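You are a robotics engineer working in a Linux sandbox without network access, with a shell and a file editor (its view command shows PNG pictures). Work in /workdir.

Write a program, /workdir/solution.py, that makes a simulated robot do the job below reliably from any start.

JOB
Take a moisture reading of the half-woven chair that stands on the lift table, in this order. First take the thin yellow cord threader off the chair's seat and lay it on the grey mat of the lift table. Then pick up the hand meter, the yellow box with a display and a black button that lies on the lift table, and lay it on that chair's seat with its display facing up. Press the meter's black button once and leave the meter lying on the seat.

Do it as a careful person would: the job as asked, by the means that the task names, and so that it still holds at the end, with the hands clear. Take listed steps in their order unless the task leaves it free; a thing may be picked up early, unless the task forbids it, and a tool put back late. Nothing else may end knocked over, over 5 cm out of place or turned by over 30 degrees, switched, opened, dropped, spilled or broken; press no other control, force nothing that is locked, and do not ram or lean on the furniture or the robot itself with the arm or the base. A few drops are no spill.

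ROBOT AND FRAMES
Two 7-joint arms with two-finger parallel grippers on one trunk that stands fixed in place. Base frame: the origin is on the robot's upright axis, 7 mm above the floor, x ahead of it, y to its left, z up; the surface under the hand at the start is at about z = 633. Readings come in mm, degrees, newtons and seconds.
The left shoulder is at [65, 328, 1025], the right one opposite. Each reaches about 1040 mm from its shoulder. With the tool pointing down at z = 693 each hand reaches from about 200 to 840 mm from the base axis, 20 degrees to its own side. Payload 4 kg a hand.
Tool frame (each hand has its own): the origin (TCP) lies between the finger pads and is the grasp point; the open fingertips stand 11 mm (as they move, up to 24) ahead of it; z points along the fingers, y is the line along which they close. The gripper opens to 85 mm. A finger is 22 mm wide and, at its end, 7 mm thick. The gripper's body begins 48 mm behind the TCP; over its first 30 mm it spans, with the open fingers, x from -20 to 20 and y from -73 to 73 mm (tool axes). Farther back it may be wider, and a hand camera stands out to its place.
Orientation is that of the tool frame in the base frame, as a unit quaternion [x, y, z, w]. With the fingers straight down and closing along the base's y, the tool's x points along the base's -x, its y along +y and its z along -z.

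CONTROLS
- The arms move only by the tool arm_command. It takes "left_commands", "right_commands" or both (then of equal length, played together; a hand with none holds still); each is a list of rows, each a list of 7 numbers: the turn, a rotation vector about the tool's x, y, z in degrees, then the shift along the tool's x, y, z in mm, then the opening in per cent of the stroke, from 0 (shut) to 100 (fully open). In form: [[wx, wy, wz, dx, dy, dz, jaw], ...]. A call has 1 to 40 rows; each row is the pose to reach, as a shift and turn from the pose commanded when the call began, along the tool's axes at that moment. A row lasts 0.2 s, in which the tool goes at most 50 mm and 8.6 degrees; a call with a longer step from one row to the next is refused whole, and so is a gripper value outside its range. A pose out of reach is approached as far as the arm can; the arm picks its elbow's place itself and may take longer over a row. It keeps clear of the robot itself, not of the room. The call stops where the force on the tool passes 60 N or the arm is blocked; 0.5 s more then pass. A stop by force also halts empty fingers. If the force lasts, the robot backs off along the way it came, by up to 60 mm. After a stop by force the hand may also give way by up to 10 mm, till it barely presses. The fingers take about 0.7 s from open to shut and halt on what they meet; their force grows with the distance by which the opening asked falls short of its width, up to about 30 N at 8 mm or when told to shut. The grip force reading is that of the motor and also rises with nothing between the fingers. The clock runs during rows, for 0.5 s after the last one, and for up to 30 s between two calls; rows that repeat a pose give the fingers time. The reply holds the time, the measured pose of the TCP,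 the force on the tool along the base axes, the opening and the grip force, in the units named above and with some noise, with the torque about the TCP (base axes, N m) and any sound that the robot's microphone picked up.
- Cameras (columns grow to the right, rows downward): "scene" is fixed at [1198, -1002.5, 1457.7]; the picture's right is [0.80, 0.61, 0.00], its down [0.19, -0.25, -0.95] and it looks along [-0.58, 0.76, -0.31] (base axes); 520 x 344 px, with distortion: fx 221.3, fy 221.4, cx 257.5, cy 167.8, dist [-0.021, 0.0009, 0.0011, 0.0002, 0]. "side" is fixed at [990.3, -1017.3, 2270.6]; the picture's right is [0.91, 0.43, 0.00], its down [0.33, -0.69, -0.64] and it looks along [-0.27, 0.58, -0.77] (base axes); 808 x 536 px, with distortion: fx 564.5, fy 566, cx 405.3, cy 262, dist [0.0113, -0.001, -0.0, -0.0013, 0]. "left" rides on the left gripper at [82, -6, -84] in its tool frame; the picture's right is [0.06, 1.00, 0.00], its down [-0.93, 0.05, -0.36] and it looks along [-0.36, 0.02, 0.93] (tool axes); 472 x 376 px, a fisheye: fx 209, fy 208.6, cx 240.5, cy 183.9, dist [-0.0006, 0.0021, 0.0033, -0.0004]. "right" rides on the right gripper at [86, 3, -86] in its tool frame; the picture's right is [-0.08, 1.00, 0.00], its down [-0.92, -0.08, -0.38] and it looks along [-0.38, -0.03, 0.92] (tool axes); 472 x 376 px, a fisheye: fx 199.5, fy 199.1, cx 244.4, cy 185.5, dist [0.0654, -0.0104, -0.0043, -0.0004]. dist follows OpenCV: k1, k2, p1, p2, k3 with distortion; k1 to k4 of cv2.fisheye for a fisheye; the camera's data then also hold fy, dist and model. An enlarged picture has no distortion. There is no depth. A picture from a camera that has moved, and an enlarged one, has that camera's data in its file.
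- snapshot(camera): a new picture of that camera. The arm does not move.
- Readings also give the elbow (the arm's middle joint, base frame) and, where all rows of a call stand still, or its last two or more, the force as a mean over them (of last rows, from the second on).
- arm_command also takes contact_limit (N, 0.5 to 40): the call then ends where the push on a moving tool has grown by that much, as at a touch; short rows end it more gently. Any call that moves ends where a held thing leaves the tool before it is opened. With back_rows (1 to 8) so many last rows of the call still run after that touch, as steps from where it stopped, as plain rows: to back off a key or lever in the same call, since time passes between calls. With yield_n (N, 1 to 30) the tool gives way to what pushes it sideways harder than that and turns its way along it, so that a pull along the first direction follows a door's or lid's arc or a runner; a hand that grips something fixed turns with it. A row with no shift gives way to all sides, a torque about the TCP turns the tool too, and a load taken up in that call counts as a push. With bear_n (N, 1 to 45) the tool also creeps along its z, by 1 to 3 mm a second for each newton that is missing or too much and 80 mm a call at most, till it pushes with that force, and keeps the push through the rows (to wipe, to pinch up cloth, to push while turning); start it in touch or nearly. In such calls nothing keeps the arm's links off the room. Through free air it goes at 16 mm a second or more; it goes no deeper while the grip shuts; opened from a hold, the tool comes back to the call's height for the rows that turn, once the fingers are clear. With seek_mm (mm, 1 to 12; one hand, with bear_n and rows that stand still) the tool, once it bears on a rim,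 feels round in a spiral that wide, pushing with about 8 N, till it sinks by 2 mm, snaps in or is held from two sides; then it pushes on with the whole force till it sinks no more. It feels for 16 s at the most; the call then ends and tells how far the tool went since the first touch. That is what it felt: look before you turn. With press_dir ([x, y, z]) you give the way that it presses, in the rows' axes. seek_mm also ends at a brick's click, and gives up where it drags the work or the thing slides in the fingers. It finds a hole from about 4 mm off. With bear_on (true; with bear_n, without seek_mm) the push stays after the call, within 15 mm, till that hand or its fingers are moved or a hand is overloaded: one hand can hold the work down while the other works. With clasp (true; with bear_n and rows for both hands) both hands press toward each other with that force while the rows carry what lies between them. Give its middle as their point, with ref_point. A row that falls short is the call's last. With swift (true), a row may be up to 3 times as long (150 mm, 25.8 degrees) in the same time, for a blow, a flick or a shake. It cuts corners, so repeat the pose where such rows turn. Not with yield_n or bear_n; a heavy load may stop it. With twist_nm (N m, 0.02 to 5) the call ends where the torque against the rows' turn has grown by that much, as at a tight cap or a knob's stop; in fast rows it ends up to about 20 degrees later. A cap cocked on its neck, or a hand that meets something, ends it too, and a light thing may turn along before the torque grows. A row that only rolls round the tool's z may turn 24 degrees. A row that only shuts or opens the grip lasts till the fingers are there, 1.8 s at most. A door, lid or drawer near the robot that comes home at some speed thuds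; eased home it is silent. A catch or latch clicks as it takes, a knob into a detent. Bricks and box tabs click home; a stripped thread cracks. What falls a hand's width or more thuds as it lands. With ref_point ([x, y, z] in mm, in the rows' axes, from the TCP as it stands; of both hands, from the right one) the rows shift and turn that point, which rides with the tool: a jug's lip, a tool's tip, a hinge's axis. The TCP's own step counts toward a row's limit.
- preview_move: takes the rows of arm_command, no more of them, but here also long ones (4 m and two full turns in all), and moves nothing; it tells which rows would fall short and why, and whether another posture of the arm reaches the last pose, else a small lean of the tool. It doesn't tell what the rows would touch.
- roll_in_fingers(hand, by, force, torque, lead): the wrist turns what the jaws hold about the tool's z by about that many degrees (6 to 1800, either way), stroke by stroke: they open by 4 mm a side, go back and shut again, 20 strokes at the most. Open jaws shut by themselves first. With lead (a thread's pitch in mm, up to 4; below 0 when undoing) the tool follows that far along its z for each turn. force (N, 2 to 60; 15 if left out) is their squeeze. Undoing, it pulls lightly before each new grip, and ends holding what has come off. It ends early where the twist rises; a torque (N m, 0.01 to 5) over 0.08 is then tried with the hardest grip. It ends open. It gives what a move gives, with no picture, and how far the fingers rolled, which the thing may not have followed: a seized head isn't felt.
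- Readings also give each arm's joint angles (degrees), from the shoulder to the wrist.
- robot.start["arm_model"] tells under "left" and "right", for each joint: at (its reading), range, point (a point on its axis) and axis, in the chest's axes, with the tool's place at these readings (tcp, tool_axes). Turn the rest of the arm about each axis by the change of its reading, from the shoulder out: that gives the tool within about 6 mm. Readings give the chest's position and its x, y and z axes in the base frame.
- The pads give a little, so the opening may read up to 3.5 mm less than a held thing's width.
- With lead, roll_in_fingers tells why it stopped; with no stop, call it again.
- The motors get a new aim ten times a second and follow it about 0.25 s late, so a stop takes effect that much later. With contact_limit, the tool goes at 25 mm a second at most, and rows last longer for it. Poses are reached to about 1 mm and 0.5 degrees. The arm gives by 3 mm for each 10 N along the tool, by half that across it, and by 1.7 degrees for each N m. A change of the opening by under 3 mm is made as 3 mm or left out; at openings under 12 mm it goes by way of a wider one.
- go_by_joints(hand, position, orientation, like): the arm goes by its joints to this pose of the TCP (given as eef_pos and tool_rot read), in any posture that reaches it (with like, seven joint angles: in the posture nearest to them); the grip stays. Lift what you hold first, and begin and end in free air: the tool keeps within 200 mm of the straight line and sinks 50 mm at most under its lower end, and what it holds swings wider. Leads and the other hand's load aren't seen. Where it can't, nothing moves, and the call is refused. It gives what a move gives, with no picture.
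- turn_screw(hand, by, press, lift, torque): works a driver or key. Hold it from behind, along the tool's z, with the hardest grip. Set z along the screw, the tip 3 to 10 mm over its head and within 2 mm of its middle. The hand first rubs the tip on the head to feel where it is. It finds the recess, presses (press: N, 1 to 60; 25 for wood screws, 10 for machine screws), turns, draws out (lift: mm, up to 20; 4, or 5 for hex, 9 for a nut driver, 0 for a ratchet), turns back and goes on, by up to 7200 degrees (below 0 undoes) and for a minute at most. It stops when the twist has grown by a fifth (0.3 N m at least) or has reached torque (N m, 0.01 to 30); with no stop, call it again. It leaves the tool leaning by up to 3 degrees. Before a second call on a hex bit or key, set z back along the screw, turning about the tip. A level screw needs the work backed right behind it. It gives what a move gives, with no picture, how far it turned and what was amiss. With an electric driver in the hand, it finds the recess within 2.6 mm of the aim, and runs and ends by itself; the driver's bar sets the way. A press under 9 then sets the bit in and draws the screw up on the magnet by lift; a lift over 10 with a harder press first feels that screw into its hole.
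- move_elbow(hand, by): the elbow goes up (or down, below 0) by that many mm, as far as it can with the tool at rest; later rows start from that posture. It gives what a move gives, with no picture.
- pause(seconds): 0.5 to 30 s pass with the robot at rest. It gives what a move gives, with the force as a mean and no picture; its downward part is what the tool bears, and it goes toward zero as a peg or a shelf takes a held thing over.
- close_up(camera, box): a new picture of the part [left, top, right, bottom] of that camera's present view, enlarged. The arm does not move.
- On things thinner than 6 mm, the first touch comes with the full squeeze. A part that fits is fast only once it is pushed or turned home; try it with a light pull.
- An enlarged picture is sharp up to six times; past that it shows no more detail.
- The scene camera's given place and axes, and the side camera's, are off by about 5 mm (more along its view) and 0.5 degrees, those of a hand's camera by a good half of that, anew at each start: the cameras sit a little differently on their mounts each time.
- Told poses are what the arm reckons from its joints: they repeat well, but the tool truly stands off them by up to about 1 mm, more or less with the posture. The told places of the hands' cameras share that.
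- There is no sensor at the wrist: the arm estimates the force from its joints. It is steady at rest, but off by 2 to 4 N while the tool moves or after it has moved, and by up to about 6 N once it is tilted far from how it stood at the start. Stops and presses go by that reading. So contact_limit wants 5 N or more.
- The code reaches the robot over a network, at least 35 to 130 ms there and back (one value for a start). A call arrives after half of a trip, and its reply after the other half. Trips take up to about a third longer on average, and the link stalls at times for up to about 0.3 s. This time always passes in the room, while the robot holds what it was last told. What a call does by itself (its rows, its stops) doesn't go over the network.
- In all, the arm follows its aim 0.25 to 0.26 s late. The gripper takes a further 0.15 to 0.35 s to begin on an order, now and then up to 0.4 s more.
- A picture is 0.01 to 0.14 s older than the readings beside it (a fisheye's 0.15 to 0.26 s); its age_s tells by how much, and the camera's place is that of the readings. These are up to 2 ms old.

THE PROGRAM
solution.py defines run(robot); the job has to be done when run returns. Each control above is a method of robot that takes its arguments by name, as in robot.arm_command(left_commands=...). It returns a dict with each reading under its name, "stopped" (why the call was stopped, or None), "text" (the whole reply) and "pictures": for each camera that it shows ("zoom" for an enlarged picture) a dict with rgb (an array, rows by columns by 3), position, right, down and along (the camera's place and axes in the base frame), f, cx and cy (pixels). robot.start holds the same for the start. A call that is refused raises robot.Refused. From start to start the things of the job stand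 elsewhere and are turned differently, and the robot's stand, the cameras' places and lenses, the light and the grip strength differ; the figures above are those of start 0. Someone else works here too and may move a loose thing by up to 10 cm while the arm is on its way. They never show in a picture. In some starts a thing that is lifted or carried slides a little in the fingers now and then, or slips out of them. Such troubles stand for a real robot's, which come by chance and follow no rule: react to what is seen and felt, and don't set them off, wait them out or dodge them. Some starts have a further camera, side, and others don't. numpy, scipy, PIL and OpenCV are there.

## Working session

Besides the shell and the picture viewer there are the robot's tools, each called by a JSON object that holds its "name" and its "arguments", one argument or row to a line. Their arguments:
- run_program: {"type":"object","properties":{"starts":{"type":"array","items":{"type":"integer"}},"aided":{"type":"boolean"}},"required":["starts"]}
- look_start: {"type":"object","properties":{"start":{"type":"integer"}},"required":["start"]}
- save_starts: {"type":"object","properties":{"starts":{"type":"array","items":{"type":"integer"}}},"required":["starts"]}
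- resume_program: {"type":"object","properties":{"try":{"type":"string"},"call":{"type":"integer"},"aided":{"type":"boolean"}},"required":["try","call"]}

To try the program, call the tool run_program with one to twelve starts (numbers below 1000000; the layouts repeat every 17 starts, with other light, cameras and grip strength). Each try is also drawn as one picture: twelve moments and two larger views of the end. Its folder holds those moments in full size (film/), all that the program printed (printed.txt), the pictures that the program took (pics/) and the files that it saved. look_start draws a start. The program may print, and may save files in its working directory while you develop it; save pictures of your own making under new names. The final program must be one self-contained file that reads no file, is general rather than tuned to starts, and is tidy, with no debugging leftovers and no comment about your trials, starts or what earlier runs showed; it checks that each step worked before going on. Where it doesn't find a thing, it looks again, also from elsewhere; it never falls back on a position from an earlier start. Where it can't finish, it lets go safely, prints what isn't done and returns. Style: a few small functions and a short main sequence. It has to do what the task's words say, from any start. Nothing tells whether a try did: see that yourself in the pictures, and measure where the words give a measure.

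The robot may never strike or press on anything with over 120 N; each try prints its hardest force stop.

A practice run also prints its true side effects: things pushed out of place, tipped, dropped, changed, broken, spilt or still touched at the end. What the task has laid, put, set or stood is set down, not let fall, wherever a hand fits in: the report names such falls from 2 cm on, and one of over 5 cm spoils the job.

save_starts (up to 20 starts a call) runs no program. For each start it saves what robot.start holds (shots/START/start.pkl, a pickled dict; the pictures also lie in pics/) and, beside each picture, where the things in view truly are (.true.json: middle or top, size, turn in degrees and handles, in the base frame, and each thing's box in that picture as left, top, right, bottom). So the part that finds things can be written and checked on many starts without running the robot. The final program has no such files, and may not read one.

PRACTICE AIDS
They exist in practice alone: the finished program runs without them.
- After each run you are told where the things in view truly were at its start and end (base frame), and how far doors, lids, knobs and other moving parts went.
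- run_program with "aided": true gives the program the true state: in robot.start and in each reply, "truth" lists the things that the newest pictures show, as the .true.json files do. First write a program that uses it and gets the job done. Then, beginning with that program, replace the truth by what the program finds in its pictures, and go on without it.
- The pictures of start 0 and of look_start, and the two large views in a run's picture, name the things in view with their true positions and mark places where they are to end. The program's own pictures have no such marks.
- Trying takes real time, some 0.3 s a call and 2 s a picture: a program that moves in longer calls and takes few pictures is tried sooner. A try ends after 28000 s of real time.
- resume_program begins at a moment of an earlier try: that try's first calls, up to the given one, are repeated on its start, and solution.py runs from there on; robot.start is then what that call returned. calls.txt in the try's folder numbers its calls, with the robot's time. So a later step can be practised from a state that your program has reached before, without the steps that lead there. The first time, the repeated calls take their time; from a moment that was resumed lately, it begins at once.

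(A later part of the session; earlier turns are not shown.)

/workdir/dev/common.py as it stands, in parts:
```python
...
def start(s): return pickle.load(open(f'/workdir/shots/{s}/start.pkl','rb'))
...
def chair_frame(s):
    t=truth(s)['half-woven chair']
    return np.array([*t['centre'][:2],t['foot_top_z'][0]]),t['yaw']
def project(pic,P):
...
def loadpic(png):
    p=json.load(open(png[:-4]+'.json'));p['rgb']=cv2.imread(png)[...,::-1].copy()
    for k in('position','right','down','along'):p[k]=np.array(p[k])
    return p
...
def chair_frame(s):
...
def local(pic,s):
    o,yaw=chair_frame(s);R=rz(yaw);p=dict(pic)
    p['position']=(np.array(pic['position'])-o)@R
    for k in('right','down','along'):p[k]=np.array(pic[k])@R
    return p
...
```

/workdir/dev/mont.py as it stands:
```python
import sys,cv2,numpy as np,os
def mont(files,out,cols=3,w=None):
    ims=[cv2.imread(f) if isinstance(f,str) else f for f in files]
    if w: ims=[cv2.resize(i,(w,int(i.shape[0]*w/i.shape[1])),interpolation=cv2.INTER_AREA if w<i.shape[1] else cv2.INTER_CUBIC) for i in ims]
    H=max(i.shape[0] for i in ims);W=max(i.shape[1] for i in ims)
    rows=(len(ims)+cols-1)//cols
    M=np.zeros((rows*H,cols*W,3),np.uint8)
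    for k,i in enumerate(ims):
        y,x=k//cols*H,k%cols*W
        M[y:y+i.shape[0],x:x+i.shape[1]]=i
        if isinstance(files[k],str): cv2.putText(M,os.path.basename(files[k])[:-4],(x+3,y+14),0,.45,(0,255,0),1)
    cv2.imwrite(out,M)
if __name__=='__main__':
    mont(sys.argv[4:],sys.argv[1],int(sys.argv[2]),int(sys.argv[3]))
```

View /workdir/tmp/m.png

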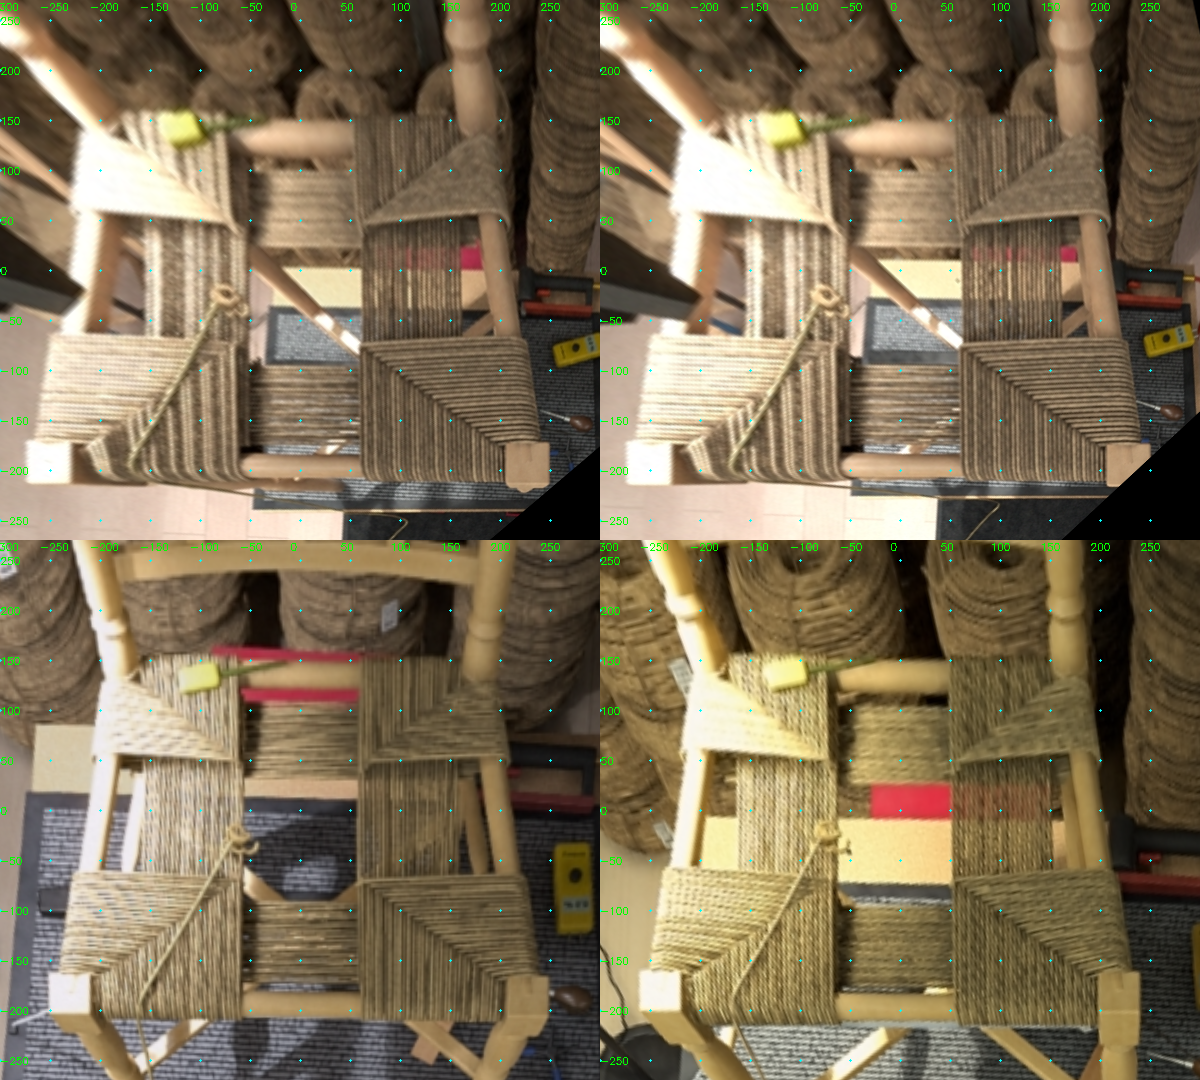

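View /workdir/tmp/m2.png

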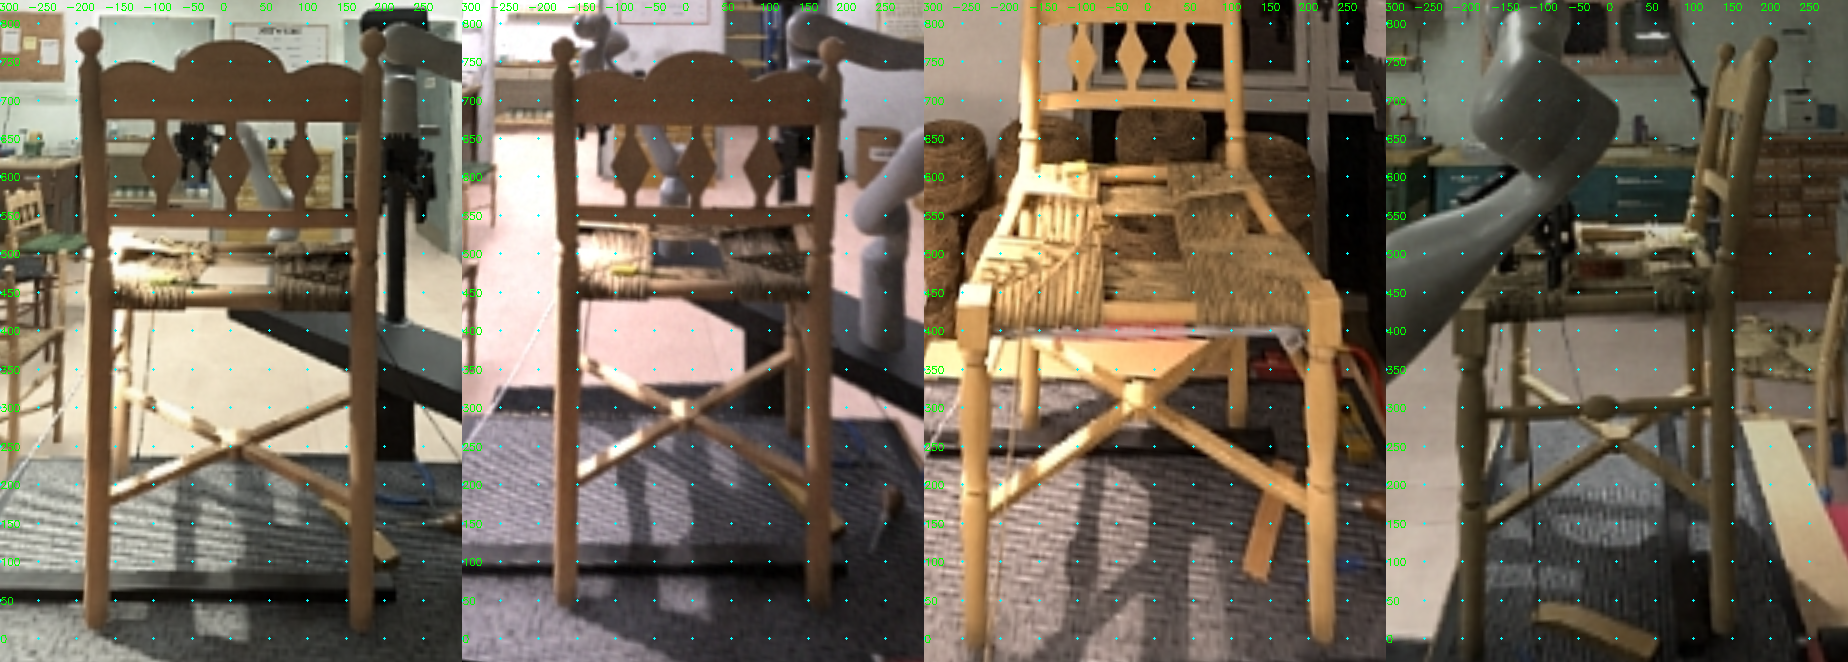

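```bash
cd /workdir/dev && cat > fitmodel.py <<'EOF'
from common import *
from scipy.optimize import minimize
from scipy.ndimage import map_coordinates
import os
S=sorted(int(s) for s in os.listdir('../shots'))
pics=[local(p,s) for s in S for c,p in start(s)['pictures'].items()]
pics+=[local(loadpic(f),0) for f in glob.glob('../runs/003_start0/pics/*.png') if '/000' not in f]
def field(rgb,sig):
    L=cv2.GaussianBlur(np.log(rgb.astype(np.float32)+15),(0,0),0.8)
    gx,gy=cv2.Sobel(L,-1,1,0)/8,cv2.Sobel(L,-1,0,1)/8
    a,b,c=(gx*gx).sum(2),(gy*gy).sum(2),(gx*gy).sum(2)
    F=np.dstack([a-b,2*c])/(a+b+0.1**2)[...,None]
    return cv2.GaussianBlur(F,(0,0),sig) if sig else F
for p in pics:p['F']=field(p['rgb'],0)
def score(a,b,r):
    tot=0;t=np.linspace(0,1,14)[:,None]
    m=np.array([-1,1,1]);P=np.vstack([a+(b-a)*t,(a+(b-a)*t)*m]);d=(b-a)/np.linalg.norm(b-a);D=np.vstack([np.tile(d,(14,1)),np.tile(d*m,(14,1))])
    for p in pics:
        n=np.cross(P-p['position'],D);n/=np.linalg.norm(n,axis=1,keepdims=True)
        E=np.vstack([P+r*n,P-r*n]);uv=project(p,np.stack([E,E+np.vstack([D,D])]));e=uv[1]-uv[0];uv=uv[:1].astype(np.float32)
        f=cv2.remap(p['F'],uv[...,0],uv[...,1],1)[0]
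        tot+=(-(f[:,0]*(e[:,0]**2-e[:,1]**2)+f[:,1]*2*e[:,0]*e[:,1])/((e**2).sum(1)+1e-9)).mean()
    return tot/len(pics)
rods={'fleg':([226,-193,40],[226,-193,350],16,2),'bleg':([175,128,30],[175,130,400],17,2),'post':([178,145,520],[186,190,730],16,2),
'side':([222,-170,295],[178,105,300],10,1),'x1':([200,-175,160],[25,-30,160],10,0),'x2':([150,108,160],[25,10,160],10,0),
'frail':([-55,-193,422],[55,-193,422],13,0),'brail':([-55,130,422],[55,130,422],13,0),'srail':([205,-62,432],[187,45,432],13,1),
'low':([160,152,545],[90,165,545],12,0),'lowm':([80,166,545],[0,170,545],12,0),'top':([160,185,715],[90,197,715],35,0),'topm':([60,200,725],[0,203,725],48,0)}
for k,(a,b,r,ax) in rods.items():
    a,b=np.array(a,float),np.array(b,float);fr=[i for i in range(3) if i!=ax]
    def un(x):
        A,B=a.copy(),b.copy();A[fr]+=x[:2];B[fr]+=x[2:4];return A,B,r+x[4]
    res=minimize(lambda x:-score(*un(x)),np.zeros(5),method='Nelder-Mead',options=dict(initial_simplex=np.vstack([np.zeros(5),np.eye(5)*4]),xatol=.2,fatol=1e-4))
    print(k,[np.round(v,1).tolist() for v in un(res.x)],round(score(a,b,r),3),round(-res.fun,3))
EOF
time python3 fitmodel.py
```

```text
fleg [[224.5, -193.6, 40.0], [226.5, -197.0, 350.0], 15.6] 0.271 0.276
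bleg [[177.8, 132.5, 30.0], [179.0, 132.9, 400.0], 14.5] 0.206 0.256
post [[191.6, 137.0, 520.0], [193.2, 184.0, 730.0], -0.0] 0.172 0.24
side [[221.4, -170.0, 302.8], [181.1, 105.0, 299.1], 7.6] 0.162 0.187
x1 [[200.0, -171.4, 160.2], [25.0, -31.4, 157.4], 10.3] 0.258 0.265
x2 [[150.0, 109.3, 158.9], [25.0, 10.0, 159.2], 10.4] 0.29 0.292
frail [[-55.0, -194.5, 422.1], [55.0, -194.7, 422.3], 11.9] 0.294 0.314
brail [[-55.0, 133.2, 434.4], [55.0, 133.6, 434.3], 9.2] 0.201 0.318
srail [[208.7, -62.0, 440.5], [190.3, 45.0, 433.0], 9.9] 0.162 0.21
low [[160.0, 153.3, 547.7], [90.0, 162.7, 547.4], 11.6] 0.161 0.181
lowm [[80.0, 162.2, 548.6], [0.0, 166.9, 548.0], 12.4] 0.195 0.212
top [[160.0, 173.4, 710.3], [90.0, 190.1, 713.5], 33.9] 0.066 0.099
topm [[60.0, 193.9, 723.7], [0.0, 201.0, 723.3], 46.9] 0.087 0.1
real	0m20.421s
user	0m19.862s
sys	0m0.636s
```

```bash
cd /workdir/dev && cat > kin0.py <<'EOF'
import numpy as np
from scipy.spatial.transform import Rotation as Rot
def unit(v):
    v=np.asarray(v,float); return v/(np.linalg.norm(v,axis=-1,keepdims=True)+1e-12)
def rz(a): return Rot.from_euler('z',a,degrees=True).as_matrix()
def tool(z,x):
    z=unit(z);x=unit(np.asarray(x,float)-z*np.dot(x,z));return np.column_stack([x,np.cross(z,x),z])
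HALF=[(226,-194,0,226,-194,425,26),(178,131,0,178,131,450,19),(178,131,450,188,194,770,20),(224,-190,300,180,130,300,16),
      (215,-190,425,180,130,425,22),(226,-194,423,0,-194,423,20),(178,131,425,0,131,425,20),(226,-194,160,-178,131,160,12),
      (178,148,548,0,166,548,15),(182,165,620,0,180,620,20),(185,180,690,0,195,690,18),(185,188,740,0,205,760,18),
      (160,-170,410,140,110,410,30),(100,-170,410,90,110,410,30),(30,-170,410,30,110,410,30)]
RODS=np.array(HALF+[(-a,b,c,-d,e,f,r) for a,b,c,d,e,f,r in HALF]+[(437,-78,15,235,-121,299,3),(235,250,15,385,245,15,22),(235,320,20,400,320,20,28)],float)
HAND=np.array([(0,35,-65,32),(0,-35,-65,32),(0,0,-105,45),(0,0,-160,47),(0,0,-220,48),(75,0,-90,28),(-50,0,-115,28),(60,25,-170,28),(60,-25,-170,28)],float)
class Kin:
    def __init__(s,start,name):
        m=start['arm_model'][name];C=np.array(start['chest axes']);o=np.array(start['chest position'])
        s.at=np.radians(m['at']);s.lo,s.hi=np.radians(m['range']).T
        s.pt=np.array(m['point']+[m['tcp']])@C+o;s.ax=unit(np.array(m['axis'])@C);s.R=(np.array(m['tool_axes'])@C).T
    def fk(s,Q):
        R=np.tile(np.eye(3),(len(Q),1,1));P=[np.tile(s.pt[0],(len(Q),1))];A=[]
        for j in range(7):
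            A.append(R@s.ax[j]);R=R@Rot.from_rotvec(np.outer(Q[:,j]-s.at[j],s.ax[j])).as_matrix()
            P.append(P[-1]+R@(s.pt[j+1]-s.pt[j]))
        return np.stack(P,1),np.stack(A,1),R@s.R
    def ik(s,p,R,Q,n=40,margin=.05):
        for _ in range(n):
            P,A,T=s.fk(Q)
            e=np.hstack([(p-P[:,7])/300,Rot.from_matrix(R@T.transpose(0,2,1)).as_rotvec()])
            J=np.concatenate([np.cross(A,P[:,7:]-P[:,:7])/300,A],2)
            d=(J@np.linalg.solve(J.transpose(0,2,1)@J+.002*np.eye(6),e[...,None]))[...,0]
            Q=np.clip(Q+d/np.maximum(1,np.abs(d).max(1,keepdims=True)/.5),s.lo+margin,s.hi-margin)
        return Q,np.linalg.norm(e,axis=1)<.005
    def clear(s,Q,o,C):
        P,A,T=s.fk(Q);t=np.linspace(0,1,8)[1:,None]
        S=np.concatenate([P[:,1:2]+(P[:,3:4]-P[:,1:2])*t,P[:,3:4]+(P[:,5:6]-P[:,3:4])*t,P[:,7:]+HAND[:,:3]@T.transpose(0,2,1)],1)
        r=np.r_[[55]*6,72,[55]*6,65,HAND[:,3]]
        S=(S-o)@C;a,d=RODS[:,:3],RODS[:,3:6]-RODS[:,:3];v=S[:,:,None]-a
        u=np.clip((v*d).sum(-1)/(d*d).sum(-1),0,1)
        D=(np.linalg.norm(v-u[...,None]*d,axis=-1)-RODS[:,6]).min(-1)
        return (np.minimum(D,S[...,2])-r).min(1)
EOF
cat > t1.py <<'EOF'
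from common import *
from kin0 import *
import time
np.set_printoptions(suppress=True,precision=0,linewidth=200)
rng=np.random.default_rng(0)
for s in (0,1,3,4,10,13,14):
    st=start(s);o,yaw=chair_frame(s);C=rz(yaw);k=Kin(st,'left' if s in(3,14) else 'right')
    print('start',s)
    for ly in (20,30,40):
        row=[]
        for lx in (0,15,25,35,45):
            z=Rot.from_euler('yx',[lx,ly],degrees=True).apply([0,0,-1]);y=Rot.from_euler('x',ly,degrees=True).apply([0,-1,0])
            R=C@rz(11)@np.column_stack([np.cross(y,z),y,z])
            Q,ok=k.ik(o+C@[-95,118,455],R,rng.uniform(k.lo,k.hi,(80,7)))
            Q=Q[ok]
            row.append((int(ok.sum()),int(k.clear(Q,o,C).max()),int(np.degrees(Q[0,3]))) if ok.any() else None)
        print('  ',ly,row)
EOF
time python3 t1.py
```

```text
start 0
   20 [None, None, None, (37, -12, 32), (48, -25, 43)]
   30 [None, (47, -3, 11), (38, -4, 34), (41, -4, 47), (41, -13, 57)]
   40 [None, (49, 7, 40), (38, 6, 50), (45, 3, 62), (49, -9, 65)]
start 1
   20 [None, None, (36, -12, 12), (41, -12, 34), (45, -25, 46)]
   30 [None, (41, -3, 22), (40, -4, 40), (45, -4, 49), (51, -13, 56)]
   40 [(40, 10, 11), (45, 7, 44), (36, 6, 58), (53, 3, 62), (48, -9, 69)]
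start 3
   20 [None, None, None, None, (38, -25, 43)]
   30 [None, None, None, (43, -4, 19), (42, -12, 45)]
   40 [None, None, None, (47, 3, 28), (46, -9, 50)]
start 4
   20 [None, None, (36, -12, 17), (41, -12, 38), (41, -25, 50)]
   30 [None, (32, -3, 18), (36, -4, 40), (46, -4, 53), (51, -12, 59)]
   40 [None, (47, 7, 42), (39, 6, 54), (49, 3, 64), (47, -9, 70)]
start 10
   20 [None, (36, -13, 37), (42, -12, 53), (53, -12, 62), (48, -25, 67)]
   30 [(36, -2, 35), (36, -3, 56), (45, -4, 65), (52, -4, 71), (36, -12, 76)]
   40 [(52, 10, 51), (45, 7, 67), (37, 6, 76), (41, 3, 82), (47, -9, 87)]
start 13
   20 [None, None, None, (37, -12, 26), (45, -25, 37)]
   30 [None, (34, -3, 9), (40, -4, 35), (32, -4, 46), (45, -13, 52)]
   40 [None, (51, 7, 39), (39, 6, 53), (45, 3, 58), (50, -9, 62)]
start 14
   20 [None, None, None, None, (25, -25, 35)]
   30 [None, None, None, None, (39, -13, 43)]
   40 [None, None, None, (38, 3, 23), (45, -9, 46)]
real	0m2.747s
user	0m2.863s
sys	0m0.075s
```

```bash
cd /workdir && cp dev/kin0.py solution.py && sed -n '/^def project/,/^def ray/p' dev/common.py | head -n -1 >> solution.py && cat >> solution.py <<'EOF'
def run(robot):
    T={t['name']:t for t in robot.start['truth']}
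    c=T['half-woven chair'];o=np.array([*c['centre'][:2],c['foot_top_z'][0]]);C=rz(c['yaw'])
    W=lambda p:o+C@np.array(p,float)
    name='right';k=Kin(robot.start,name);rng=np.random.default_rng(0)
    q=np.radians(robot.start[name+'_joint angles'])
    def zoom(cam,pic,P,r):
        u,v=project(pic,P);H,Wd=pic['rgb'].shape[:2]
        robot.close_up(camera=cam,box=[max(0,int(u-r)),max(0,int(v-r*.66)),min(Wd,int(u+r)),min(H,int(v+r*.66))])
    for cam in('scene','side'):
        pic=robot.start['pictures'][cam]
        zoom(cam,pic,W([0,0,400]),140 if cam=='scene' else 250);zoom(cam,pic,W([-70,120,470]),45 if cam=='scene' else 70)
    for p,z,x in [([180,-130,560],[-.3,.3,-1],[1,-1,0]),([20,-80,560],[-.5,.6,-1],[1,-1,0]),([-20,40,510],[-.8,.8,-1],[1,0,0]),([-20,40,510],[-.8,.9,-.7],[1,1,0]),([-20,30,500],[-.8,.9,-.5],[0,0,1]),([-55,80,480],[-.8,.9,-.7],[0,0,1]),([120,-130,520],[-.8,.6,-.7],[0,0,1])]:
        R=C@tool(z,x)
        Q,ok=k.ik(W(p),R,np.vstack([q,rng.uniform(k.lo,k.hi,(150,7))]));Q=Q[ok]
        if not len(Q): print('no ik',p);continue
        Q=Q[np.argsort(np.linalg.norm(Q-q,axis=1))]
        for cand in Q:
            cl=k.clear(np.linspace(q,cand,25),o,C).min()
            lowest=k.fk(np.linspace(q,cand,25))[0][:,7,2].min()-o[2]
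            if cl>10 and lowest>470:break
        else: print('no path',p);continue
        try: r=robot.go_by_joints(hand=name,position=W(p).tolist(),orientation=Rot.from_matrix(R).as_quat().tolist(),like=np.degrees(cand).tolist())
        except robot.Refused as e: print('refused',e);continue
        print(p,'clear',cl,'dq',np.degrees(cand-q).round(),'like',np.degrees(cand).round(1),'got',r[name+'_joint angles'],r['clock'],np.array(r[name+'_eef_pos'])-W(p),r['stopped'])
        print(r['text'][:100],'...',r['text'][-250:])
        q=np.radians(r[name+'_joint angles'])
        print('fk err',k.fk(q[None])[0][0,7]-r[name+'_eef_pos'])
        pic=robot.snapshot(camera=name)['pictures'][name]
        zoom(name,pic,W([-70,123,449]),70 if p[0]<100 else 130)
        if p[0]==-55:
            zoom('scene',robot.start['pictures']['scene'],W([0,50,520]),50)
            zoom('side',robot.start['pictures']['side'],W([0,50,520]),120)
    print(robot.preview_move(right_commands=[[0,0,0,0,0,-50,100],[0,0,0,0,0,900,100]]))
EOF
```

```text
(no output)
```

{"name": "run_program", "arguments": {
  "starts": [10],
  "aided": true
}}

```text
start 10: the program ran to its end; ended at 33 s after 28 calls; force stops 0; side effects: none; picture: runs/004_start10/film.png
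truly, at the start (base frame, mm): cord threader middle [768.0, -326.0, 1091.0], turned -127.0 degrees; lift table mat top [571.0, -219.0, 643.0], turned -140.0 degrees; moisture meter middle [439.0, -630.0, 656.0], turned -126.0 degrees; half-woven chair middle [637.0, -280.0, 1038.0], turned -138.0 degrees; moisture meter read button middle [425.0, -620.0, 674.0], slid to -0.0 (shut 0.0, open 4.0); dark tie cord middle [323.0, -428.0, 797.0]
truly, at the end (base frame, mm): cord threader middle [768.0, -326.0, 1091.0], turned -127.0 degrees; lift table mat top [571.0, -219.0, 643.0], turned -140.0 degrees; moisture meter middle [439.0, -630.0, 656.0], turned -126.0 degrees; half-woven chair middle [637.0, -280.0, 1038.0], turned -138.0 degrees; moisture meter read button middle [425.0, -620.0, 674.0], slid to -0.0 (shut 0.0, open 4.0); dark tie cord middle [323.0, -428.0, 797.0]
truly, parts that move: moisture meter read button slides from 0 (shut) to 4 (open) mm: -0 at the start, -0 to -0 on the way, -0 at the end
2.   50.6 100.8 135.4 105.6 -56.8] got [149.4, -79.4, 54.2, 100.9, 132.0, 102.2, -59.9] 29.7 [-0.10341391  0.14940269  0.        ] None
clock: 29.7
left_eef_pos: [373.4, 335.9, 1129.3]
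left_tool_rot: [-0.001, 1.0, 0.002, 0.0]
left_force ... ight_finger_gap: 85.2
right_finger_force: 0.1
right_joint angles: [149.4, -79.4, 54.2, 100.9, 132.0, 102.2, -59.9]
right_elbow: [418.9, -532.9, 1107.0]
chest position: [0.1, 0.1, 1024.7]
chest axes: [[1.0, 0.0, 0.0], [0.0, 1.0, 0.0], [0.0, 0.0, 1.0]]
fk err [-0.06118667  0.04115154  0.20210092]
[120, -130, 520] clear 26.671176660906923 dq [-11.  21. -24.  25. -47.  12. -26.] like [138.8 -58.4  30.6 125.9  85.4 114.1 -86. ] got [134.0, -55.9, 32.5, 126.0, 84.4, 107.9, -85.6] 33.0 [-0.43564212  0.48684545 -0.4       ] None
clock: 33.0
left_eef_pos: [373.4, 335.8, 1129.2]
left_tool_rot: [-0.001, 1.0, 0.002, 0.0]
left_force ... right_finger_gap: 85.2
right_finger_force: 0.0
right_joint angles: [134.0, -55.9, 32.5, 126.0, 84.4, 107.9, -85.6]
right_elbow: [305.2, -574.9, 1263.9]
chest position: [0.1, 0.1, 1024.7]
chest axes: [[1.0, 0.0, 0.0], [0.0, 1.0, 0.0], [0.0, 0.0, 1.0]]
fk err [ 0.54735749 -0.57784562 -0.30275157]
{'stopped': None, 'text': 'right hand would fall short: row 2 (row 2: joint 7 at its end (1 is at the shoulder); short by 198.0 mm and 0.0 degrees; no clear posture reaches the last pose from here)', 'right hand would fall short': 'row 2 (row 2: joint 7 at its end (1 is at the shoulder); short by 198.0 mm and 0.0 degrees; no clear posture reaches the last pose from here)', 'truth': [{'name': 'cord threader', 'centre': [768.0, -326.0, 1091.0], 'size': [101.0, 22.0, 15.0], 'yaw': -127.0, 'tilt': 11, 'foot_top_z': [1082.0, 1100.0]}, {'name': 'lift table mat', 'top': [571.0, -219.0, 643.0], 'size': [760.0, 260.0], 'yaw': -140.0}, {'name': 'moisture meter', 'centre': [439.0, -630.0, 656.0], 'size': [50.0, 134.0, 26.0], 'yaw': -126.0, 'tilt': 0, 'foot_top_z': [643.0, 669.0]}, {'name': 'half-woven chair', 'centre':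 [637.0, -280.0, 1038.0], 'size': [494.0, 428.0, 790.0], 'yaw': -138.0, 'tilt': 0, 'foot_top_z': [643.0, 1433.0]}, {'name': 'moisture meter read button', 'centre': [425.0, -620.0, 674.0], 'handles': [[425.0, -620.0, 679.0]], 'moves': 'slides', 'axis': [0.0, 0.0, -1.0], 'now': -0.0, 'shut_open': [0.0, 4.0]}, {'name': 'dark tie cord', 'centre': [323.0, -428.0, 797.0], 'corners': [[260.0, -515.0, 658.0], [382.0, -348.0, 942.0], [382.0, -348.0, 942.0], [260.0, -515.0, 658.0]], 'top_z': 942.0}], 'pictures': {}}
```

```bash
cd /workdir/runs/004_start10; grep -E "^\[|fk err|no |refus" printed.txt | cut -c1-250; ls pics | grep png | tr '\n' ' '; cd pics;  python3 /workdir/dev/mont.py /workdir/tmp/m.png 3 0 007_zoom.png 010_zoom.png 013_zoom.png 016_zoom.png 019_zoom.png 022_zoom.png
```

```text
[180, -130, 560] clear 72.34791763263651 dq [ -5.   6. -14.  -1.  11.  -7.  -6.] like [112.3 -36.2  46.4  92.2  48.4 100.8 122.1] got [110.0, -34.8, 47.0, 92.2, 46.9, 98.9, 123.8] 1.6 [-0.04695259  0.43468183  0.1       ] None
fk err [ 0.24122841  0.34921539 -0.20139514]
[20, -80, 560] clear 117.06900749825482 dq [ 28.   1.  25.  -5.  21. -11.  -3.] like [137.7 -34.1  72.   87.2  68.3  87.5 120.3] got [136.8, -32.6, 73.4, 87.0, 66.4, 85.8, 121.2] 3.6 [-0.60665498  0.23102609  0.3       ] None
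fk err [ 0.29093531 -0.45833577 -0.10871504]
[-20, 40, 510] clear 60.17812966911261 dq [ -76.   56.    5.    7.   68. -122.  -35.] like [ 61.1  23.7  78.7  94.4 134.4 -36.3  86.2] got [61.5, 23.9, 79.0, 94.6, 134.4, -35.9, 86.0] 10.7 [-0.02812076  0.14318089  0.1       ] None
fk err [ 0.09648156 -0.01847895 -0.36248449]
[-20, 40, 510] clear 39.711858255652146 dq [  0.  -8. -14.  12.  18.  28.  19.] like [ 61.7  15.6  65.1 106.1 152.4  -8.3 105. ] got [61.8, 15.8, 65.7, 105.9, 149.8, -8.8, 107.5] 12.9 [ 0.07187924 -0.45681911  0.4       ] None
fk err [ 0.43584321 -0.70592121  0.09295866]
[-20, 30, 500] clear 35.87127964270135 dq [ 1.  0. -3.  9. 22. 18. 64.] like [ 63.1  15.9  63.  115.3 172.1   9.1 171.9] got [64.3, 16.4, 64.6, 115.1, 175.4, 8.6, 168.2] 17.2 [-0.3368147   0.01173264  0.5       ] None
fk err [ 0.39853883  0.8313518  -0.16801591]
[-55, 80, 480] clear 21.752843188189942 dq [  87.  -98.  -14.  -14.  -40.   97. -225.] like [151.7 -82.   50.6 100.8 135.4 105.6 -56.8] got [149.4, -79.4, 54.2, 100.9, 132.0, 102.2, -59.9] 29.7 [-0.10341391  0.14940269  0.        ] None
fk err [-0.06118667  0.04115154  0.20210092]
[120, -130, 520] clear 26.671176660906923 dq [-11.  21. -24.  25. -47.  12. -26.] like [138.8 -58.4  30.6 125.9  85.4 114.1 -86. ] got [134.0, -55.9, 32.5, 126.0, 84.4, 107.9, -85.6] 33.0 [-0.43564212  0.48684545 -0.4       ] None
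fk err [ 0.54735749 -0.57784562 -0.30275157]
{'stopped': None, 'text': 'right hand would fall short: row 2 (row 2: joint 7 at its end (1 is at the shoulder); short by 198.0 mm and 0.0 degrees; no clear posture reaches the last pose from here)', 'right hand would fall short': 'row 2 (row 2: join
000_left.png 000_right.png 000_scene.png 000_side.png 001_zoom.png 002_zoom.png 003_zoom.png 004_zoom.png 006_right.png 007_zoom.png 009_right.png 010_zoom.png 013_right.png 014_zoom.png 016_right.png 017_zoom.png 020_right.png 021_zoom.png 024_right.png 025_zoom.png 026_zoom.png 027_zoom.png 029_right.png 030_zoom.png [ WARN:0@0.018] global loadsave.cpp:275 findDecoder imread_('013_zoom.png'): can't open/read file: check file path/integrity
[ WARN:0@0.018] global loadsave.cpp:275 findDecoder imread_('016_zoom.png'): can't open/read file: check file path/integrity
[ WARN:0@0.018] global loadsave.cpp:275 findDecoder imread_('019_zoom.png'): can't open/read file: check file path/integrity
[ WARN:0@0.018] global loadsave.cpp:275 findDecoder imread_('022_zoom.png'): can't open/read file: check file path/integrity
Traceback (most recent call last):
  File "/workdir/dev/mont.py", line 14, in <module>
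    mont(sys.argv[4:],sys.argv[1],int(sys.argv[2]),int(sys.argv[3]))
    ~~~~^^^^^^^^^^^^^^^^^^^^^^^^^^^^^^^^^^^^^^^^^^^^^^^^^^^^^^^^^^^^
  File "/workdir/dev/mont.py", line 5, in mont
    H=max(i.shape[0] for i in ims);W=max(i.shape[1] for i in ims)
  File "/workdir/dev/mont.py", line 5, in <genexpr>
    H=max(i.shape[0] for i in ims);W=max(i.shape[1] for i in ims)
          ^^^^^^^
AttributeError: 'NoneType' object has no attribute 'shape'
```

View /workdir/tmp/m.png

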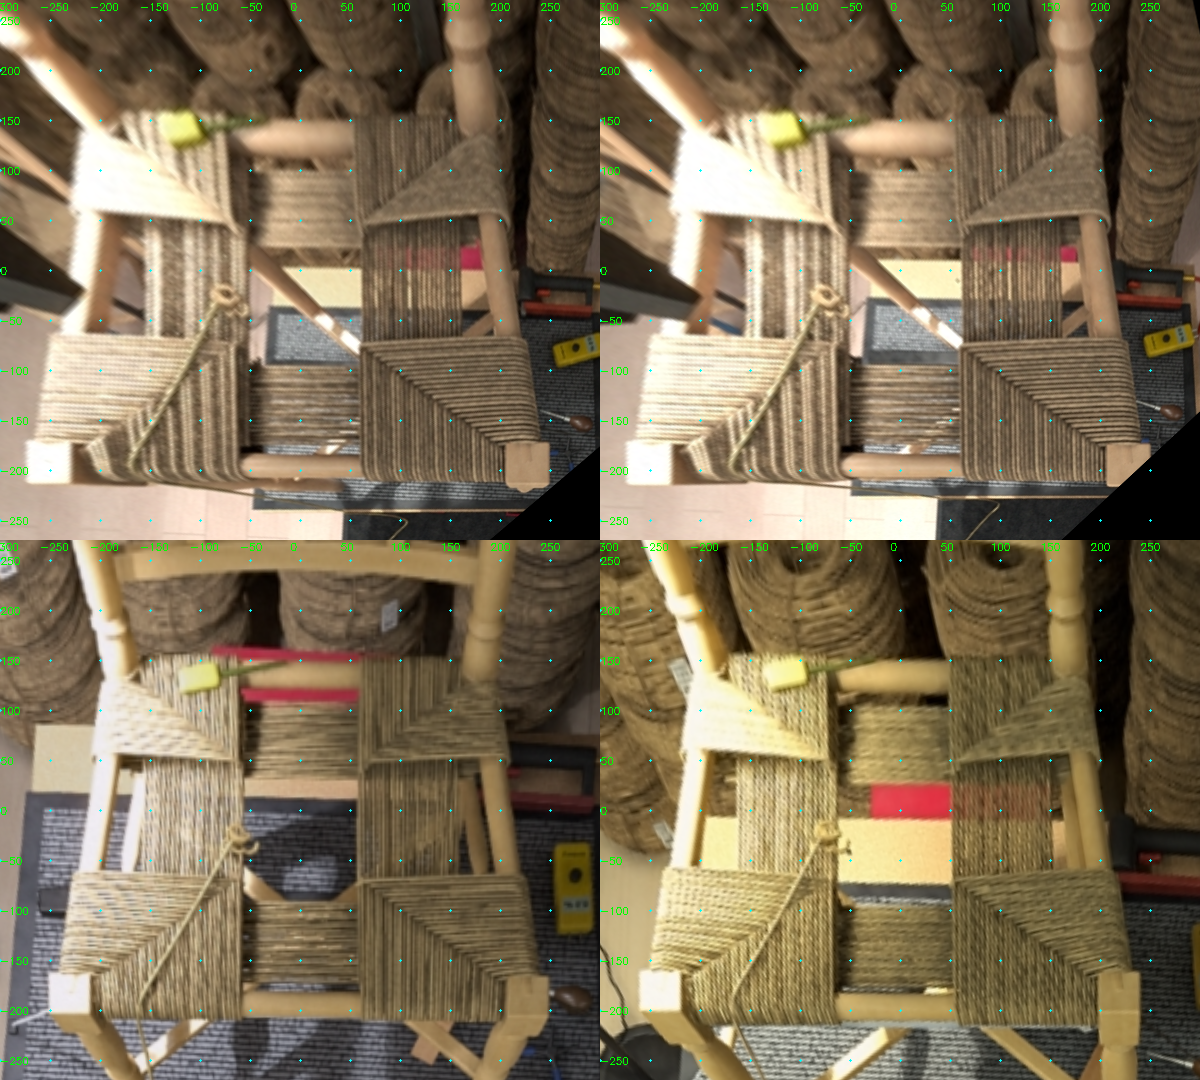

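```bash
cd /workdir/runs/004_start10/pics;  python3 /workdir/dev/mont.py /workdir/tmp/m.png 3 0 007_zoom.png 010_zoom.png 014_zoom.png 021_zoom.png 025_zoom.png 024_right.png && python3 /workdir/dev/mont.py /workdir/tmp/m2.png 2 600 026_zoom.png 027_zoom.png
```

```text
(no output)
```

View /workdir/tmp/m.png

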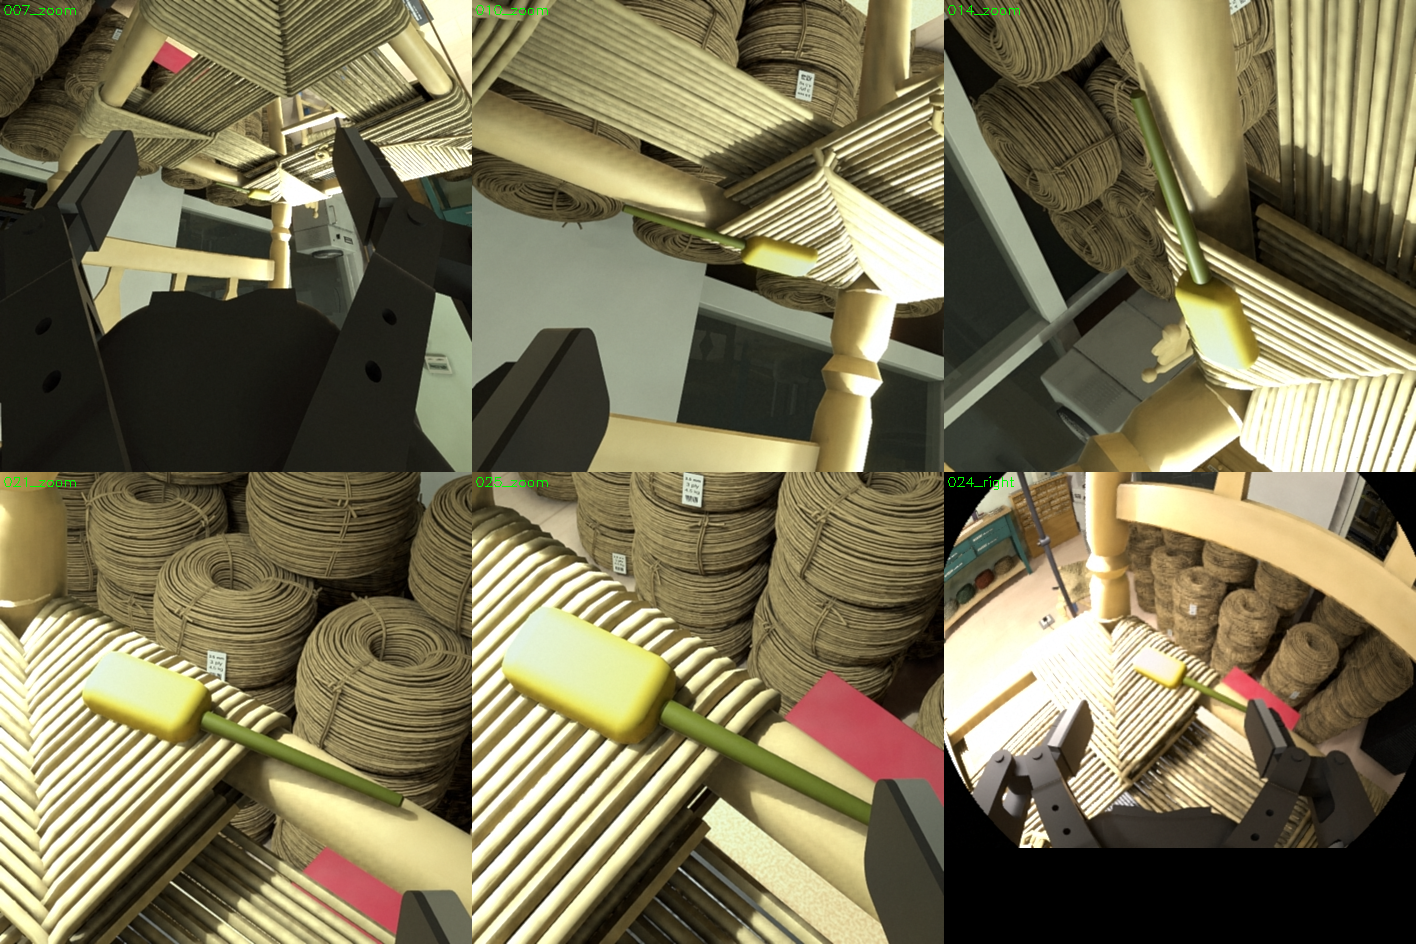

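View /workdir/tmp/m2.png

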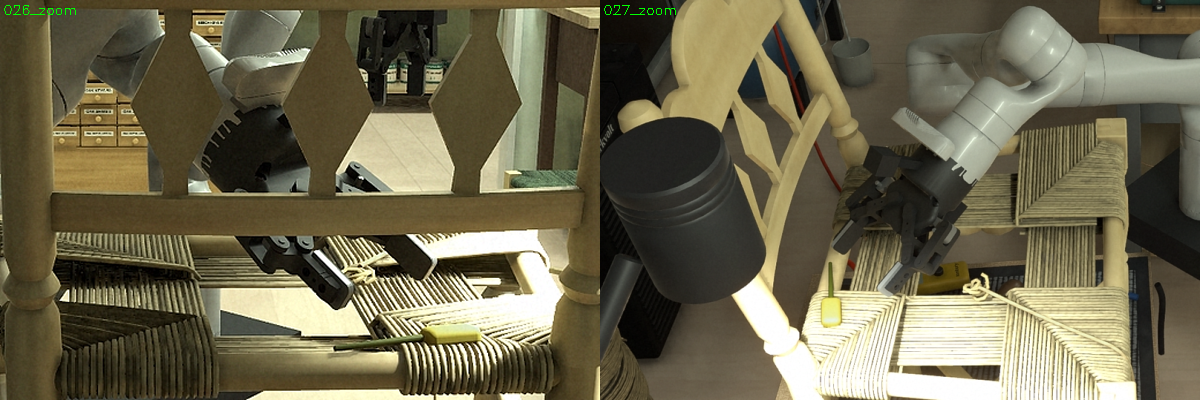

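```bash
cd /workdir/dev && cat > overlay.py <<'EOF'
from common import *
from mont import mont
HALF=[(225,-194,40,226,-194,350,16),(178,132,30,178,132,400,15),(181,143,520,187,187,730,15),(222,-170,301,181,105,300,9),
(200,-172,160,25,-31,158,10),(150,109,159,25,10,159,10),(0,-194,423,55,-194,423,12.5),(0,132,426,55,132,426,12.5),(206,-62,438,190,45,438,12.5),
(160,153,548,85,163,548,12),(85,163,548,0,167,548,12),(160,180,712,90,192,713,34),(60,196,723,0,200,723,46)]
R=np.array(HALF+[(-a,b,c,-d,e,f,r) for a,b,c,d,e,f,r in HALF],float)
def draw(p,R=R,k=1):
    im=cv2.resize(np.ascontiguousarray(p['rgb'][...,::-1]),None,fx=k,fy=k)
    for a,b,r in zip(R[:,:3],R[:,3:6],R[:,6]):
        P=np.linspace(a,b,8);n=np.cross(P-p['position'],b-a);n/=np.linalg.norm(n,axis=1,keepdims=True)
        for sg in(1,-1):
            for u in project(p,P+sg*r*n):
                if np.abs(u).max()<3000: cv2.circle(im,tuple(((u+.5)*k-.5).round().astype(int).tolist()),1,(255,0,255),-1)
    return im
if __name__=='__main__':
    ims=[draw(local(loadpic(f'../runs/004_start10/pics/{f}.png'),10),k=k) for f,k in (('001_zoom',1.15),('027_zoom',.74),('009_right',1.27),('024_right',1.27),('029_right',1.27))]
    ims.append(draw(local(loadpic('../runs/003_start0/pics/004_zoom.png'),0)))
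    mont(ims,'../tmp/m.png',3)
EOF
python3 overlay.py
```

```text
(no output)
```

View /workdir/tmp/m.png

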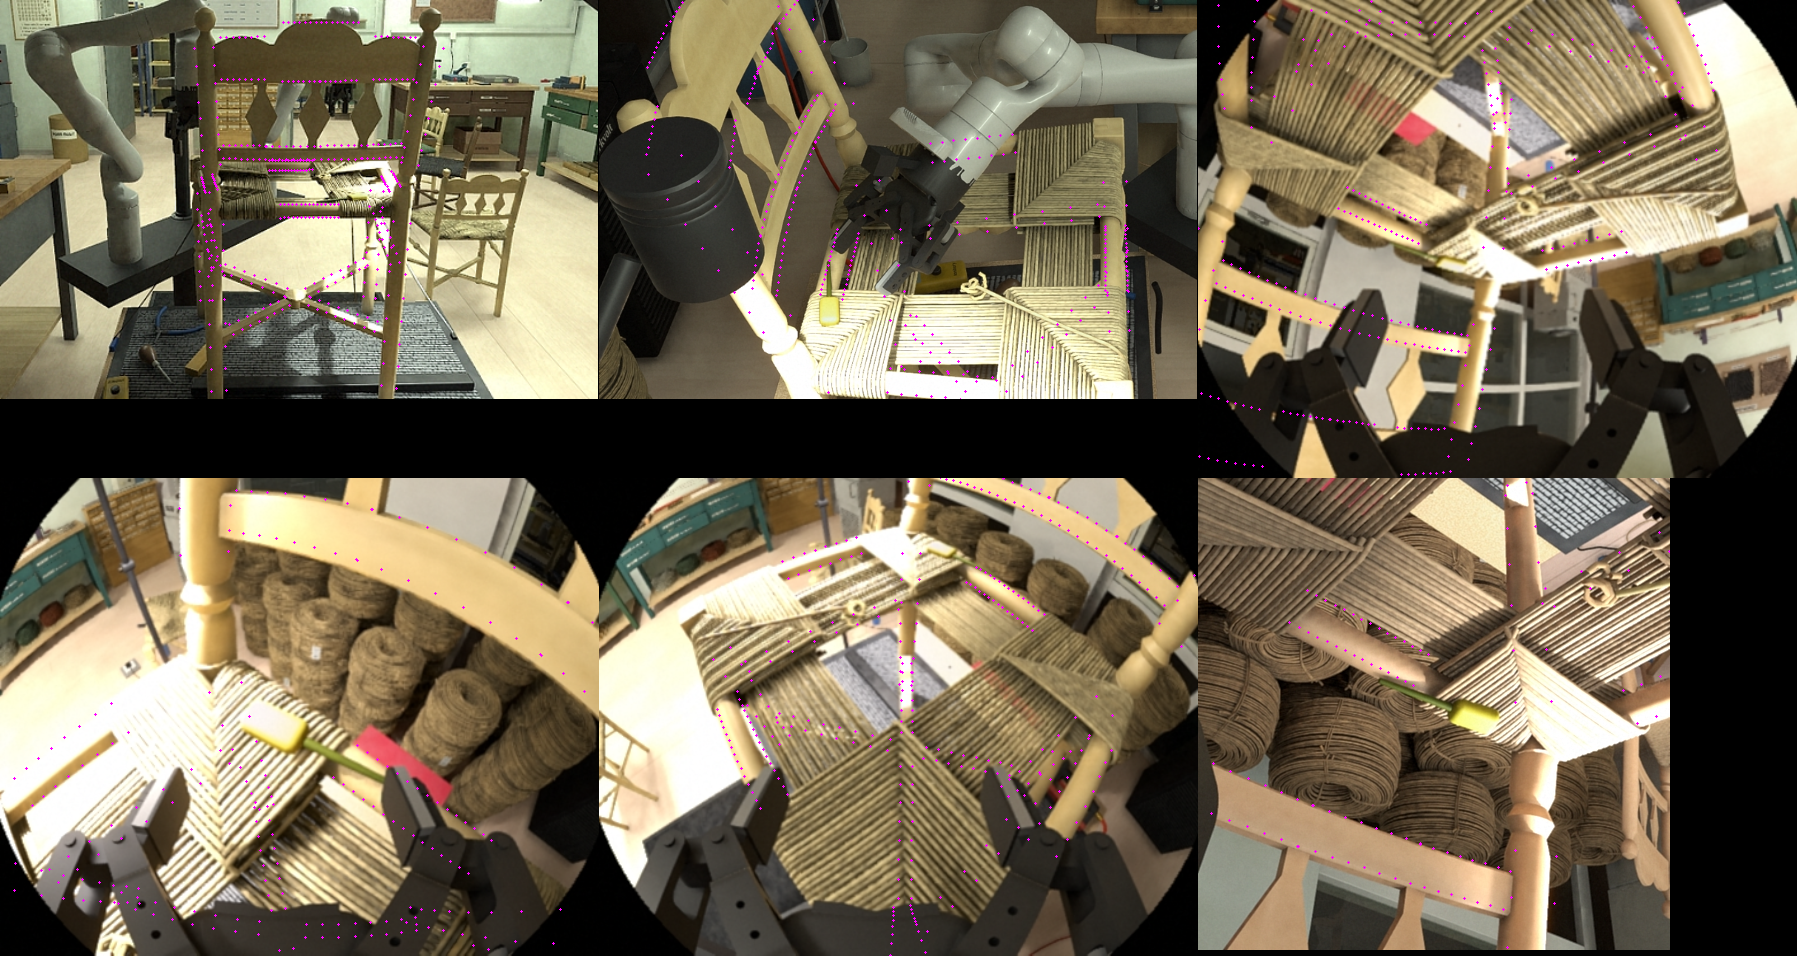

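```bash
cd /workdir/dev && python3 - <<'EOF'
import re
s=open('fitmodel.py').read()
s=s.replace("def field","pics+=[local(loadpic(f),10) for f in glob.glob('../runs/004_start10/pics/*.png') if '/000' not in f]*3\ndef field",1)
s=s.replace("[205,-62,432],[187,45,432],13","[206,-62,425],[190,45,425],13").replace("[178,145,520],[186,190,730],16","[181,143,520],[187,187,730],15").replace("[-55,130,422],[55,130,422],13","[-55,132,426],[55,132,426],13")
s=s.replace("lambda x:-score(*un(x))","lambda x:-score(*un(x))+(x[4]/3)**4*.01").replace("np.eye(5)*4","np.eye(5)*2")
open('fitmodel.py','w').write(s)
EOF
python3 fitmodel.py
```

```text
fleg [[224.7, -193.7, 40.0], [227.1, -194.5, 350.0], 15.9] 0.215 0.216
bleg [[178.3, 133.8, 30.0], [177.9, 132.7, 400.0], 15.4] 0.159 0.195
post [[180.2, 144.8, 520.0], [177.0, 184.7, 730.0], 14.0] 0.142 0.176
side [[221.3, -170.0, 301.7], [181.6, 105.0, 300.1], 8.3] 0.141 0.165
x1 [[200.0, -171.5, 160.0], [25.0, -32.1, 158.2], 10.5] 0.202 0.209
x2 [[150.0, 107.1, 160.8], [25.0, 11.2, 158.7], 10.6] 0.234 0.236
frail [[-55.0, -193.5, 420.6], [55.0, -193.7, 420.5], 11.4] 0.262 0.274
brail [[-55.0, 130.3, 428.4], [55.0, 130.4, 428.3], 13.6] 0.241 0.265
srail [[206.3, -62.0, 436.7], [193.4, 45.0, 438.7], 11.7] 0.115 0.202
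low [[160.0, 153.9, 546.8], [90.0, 162.3, 546.0], 11.2] 0.152 0.163
lowm [[80.0, 170.0, 544.7], [0.0, 172.9, 544.9], 12.1] 0.181 0.212
top [[160.0, 187.4, 707.3], [90.0, 204.3, 708.9], 34.2] 0.05 0.078
topm [[60.0, 194.3, 723.0], [0.0, 199.7, 723.3], 46.8] 0.065 0.081
```

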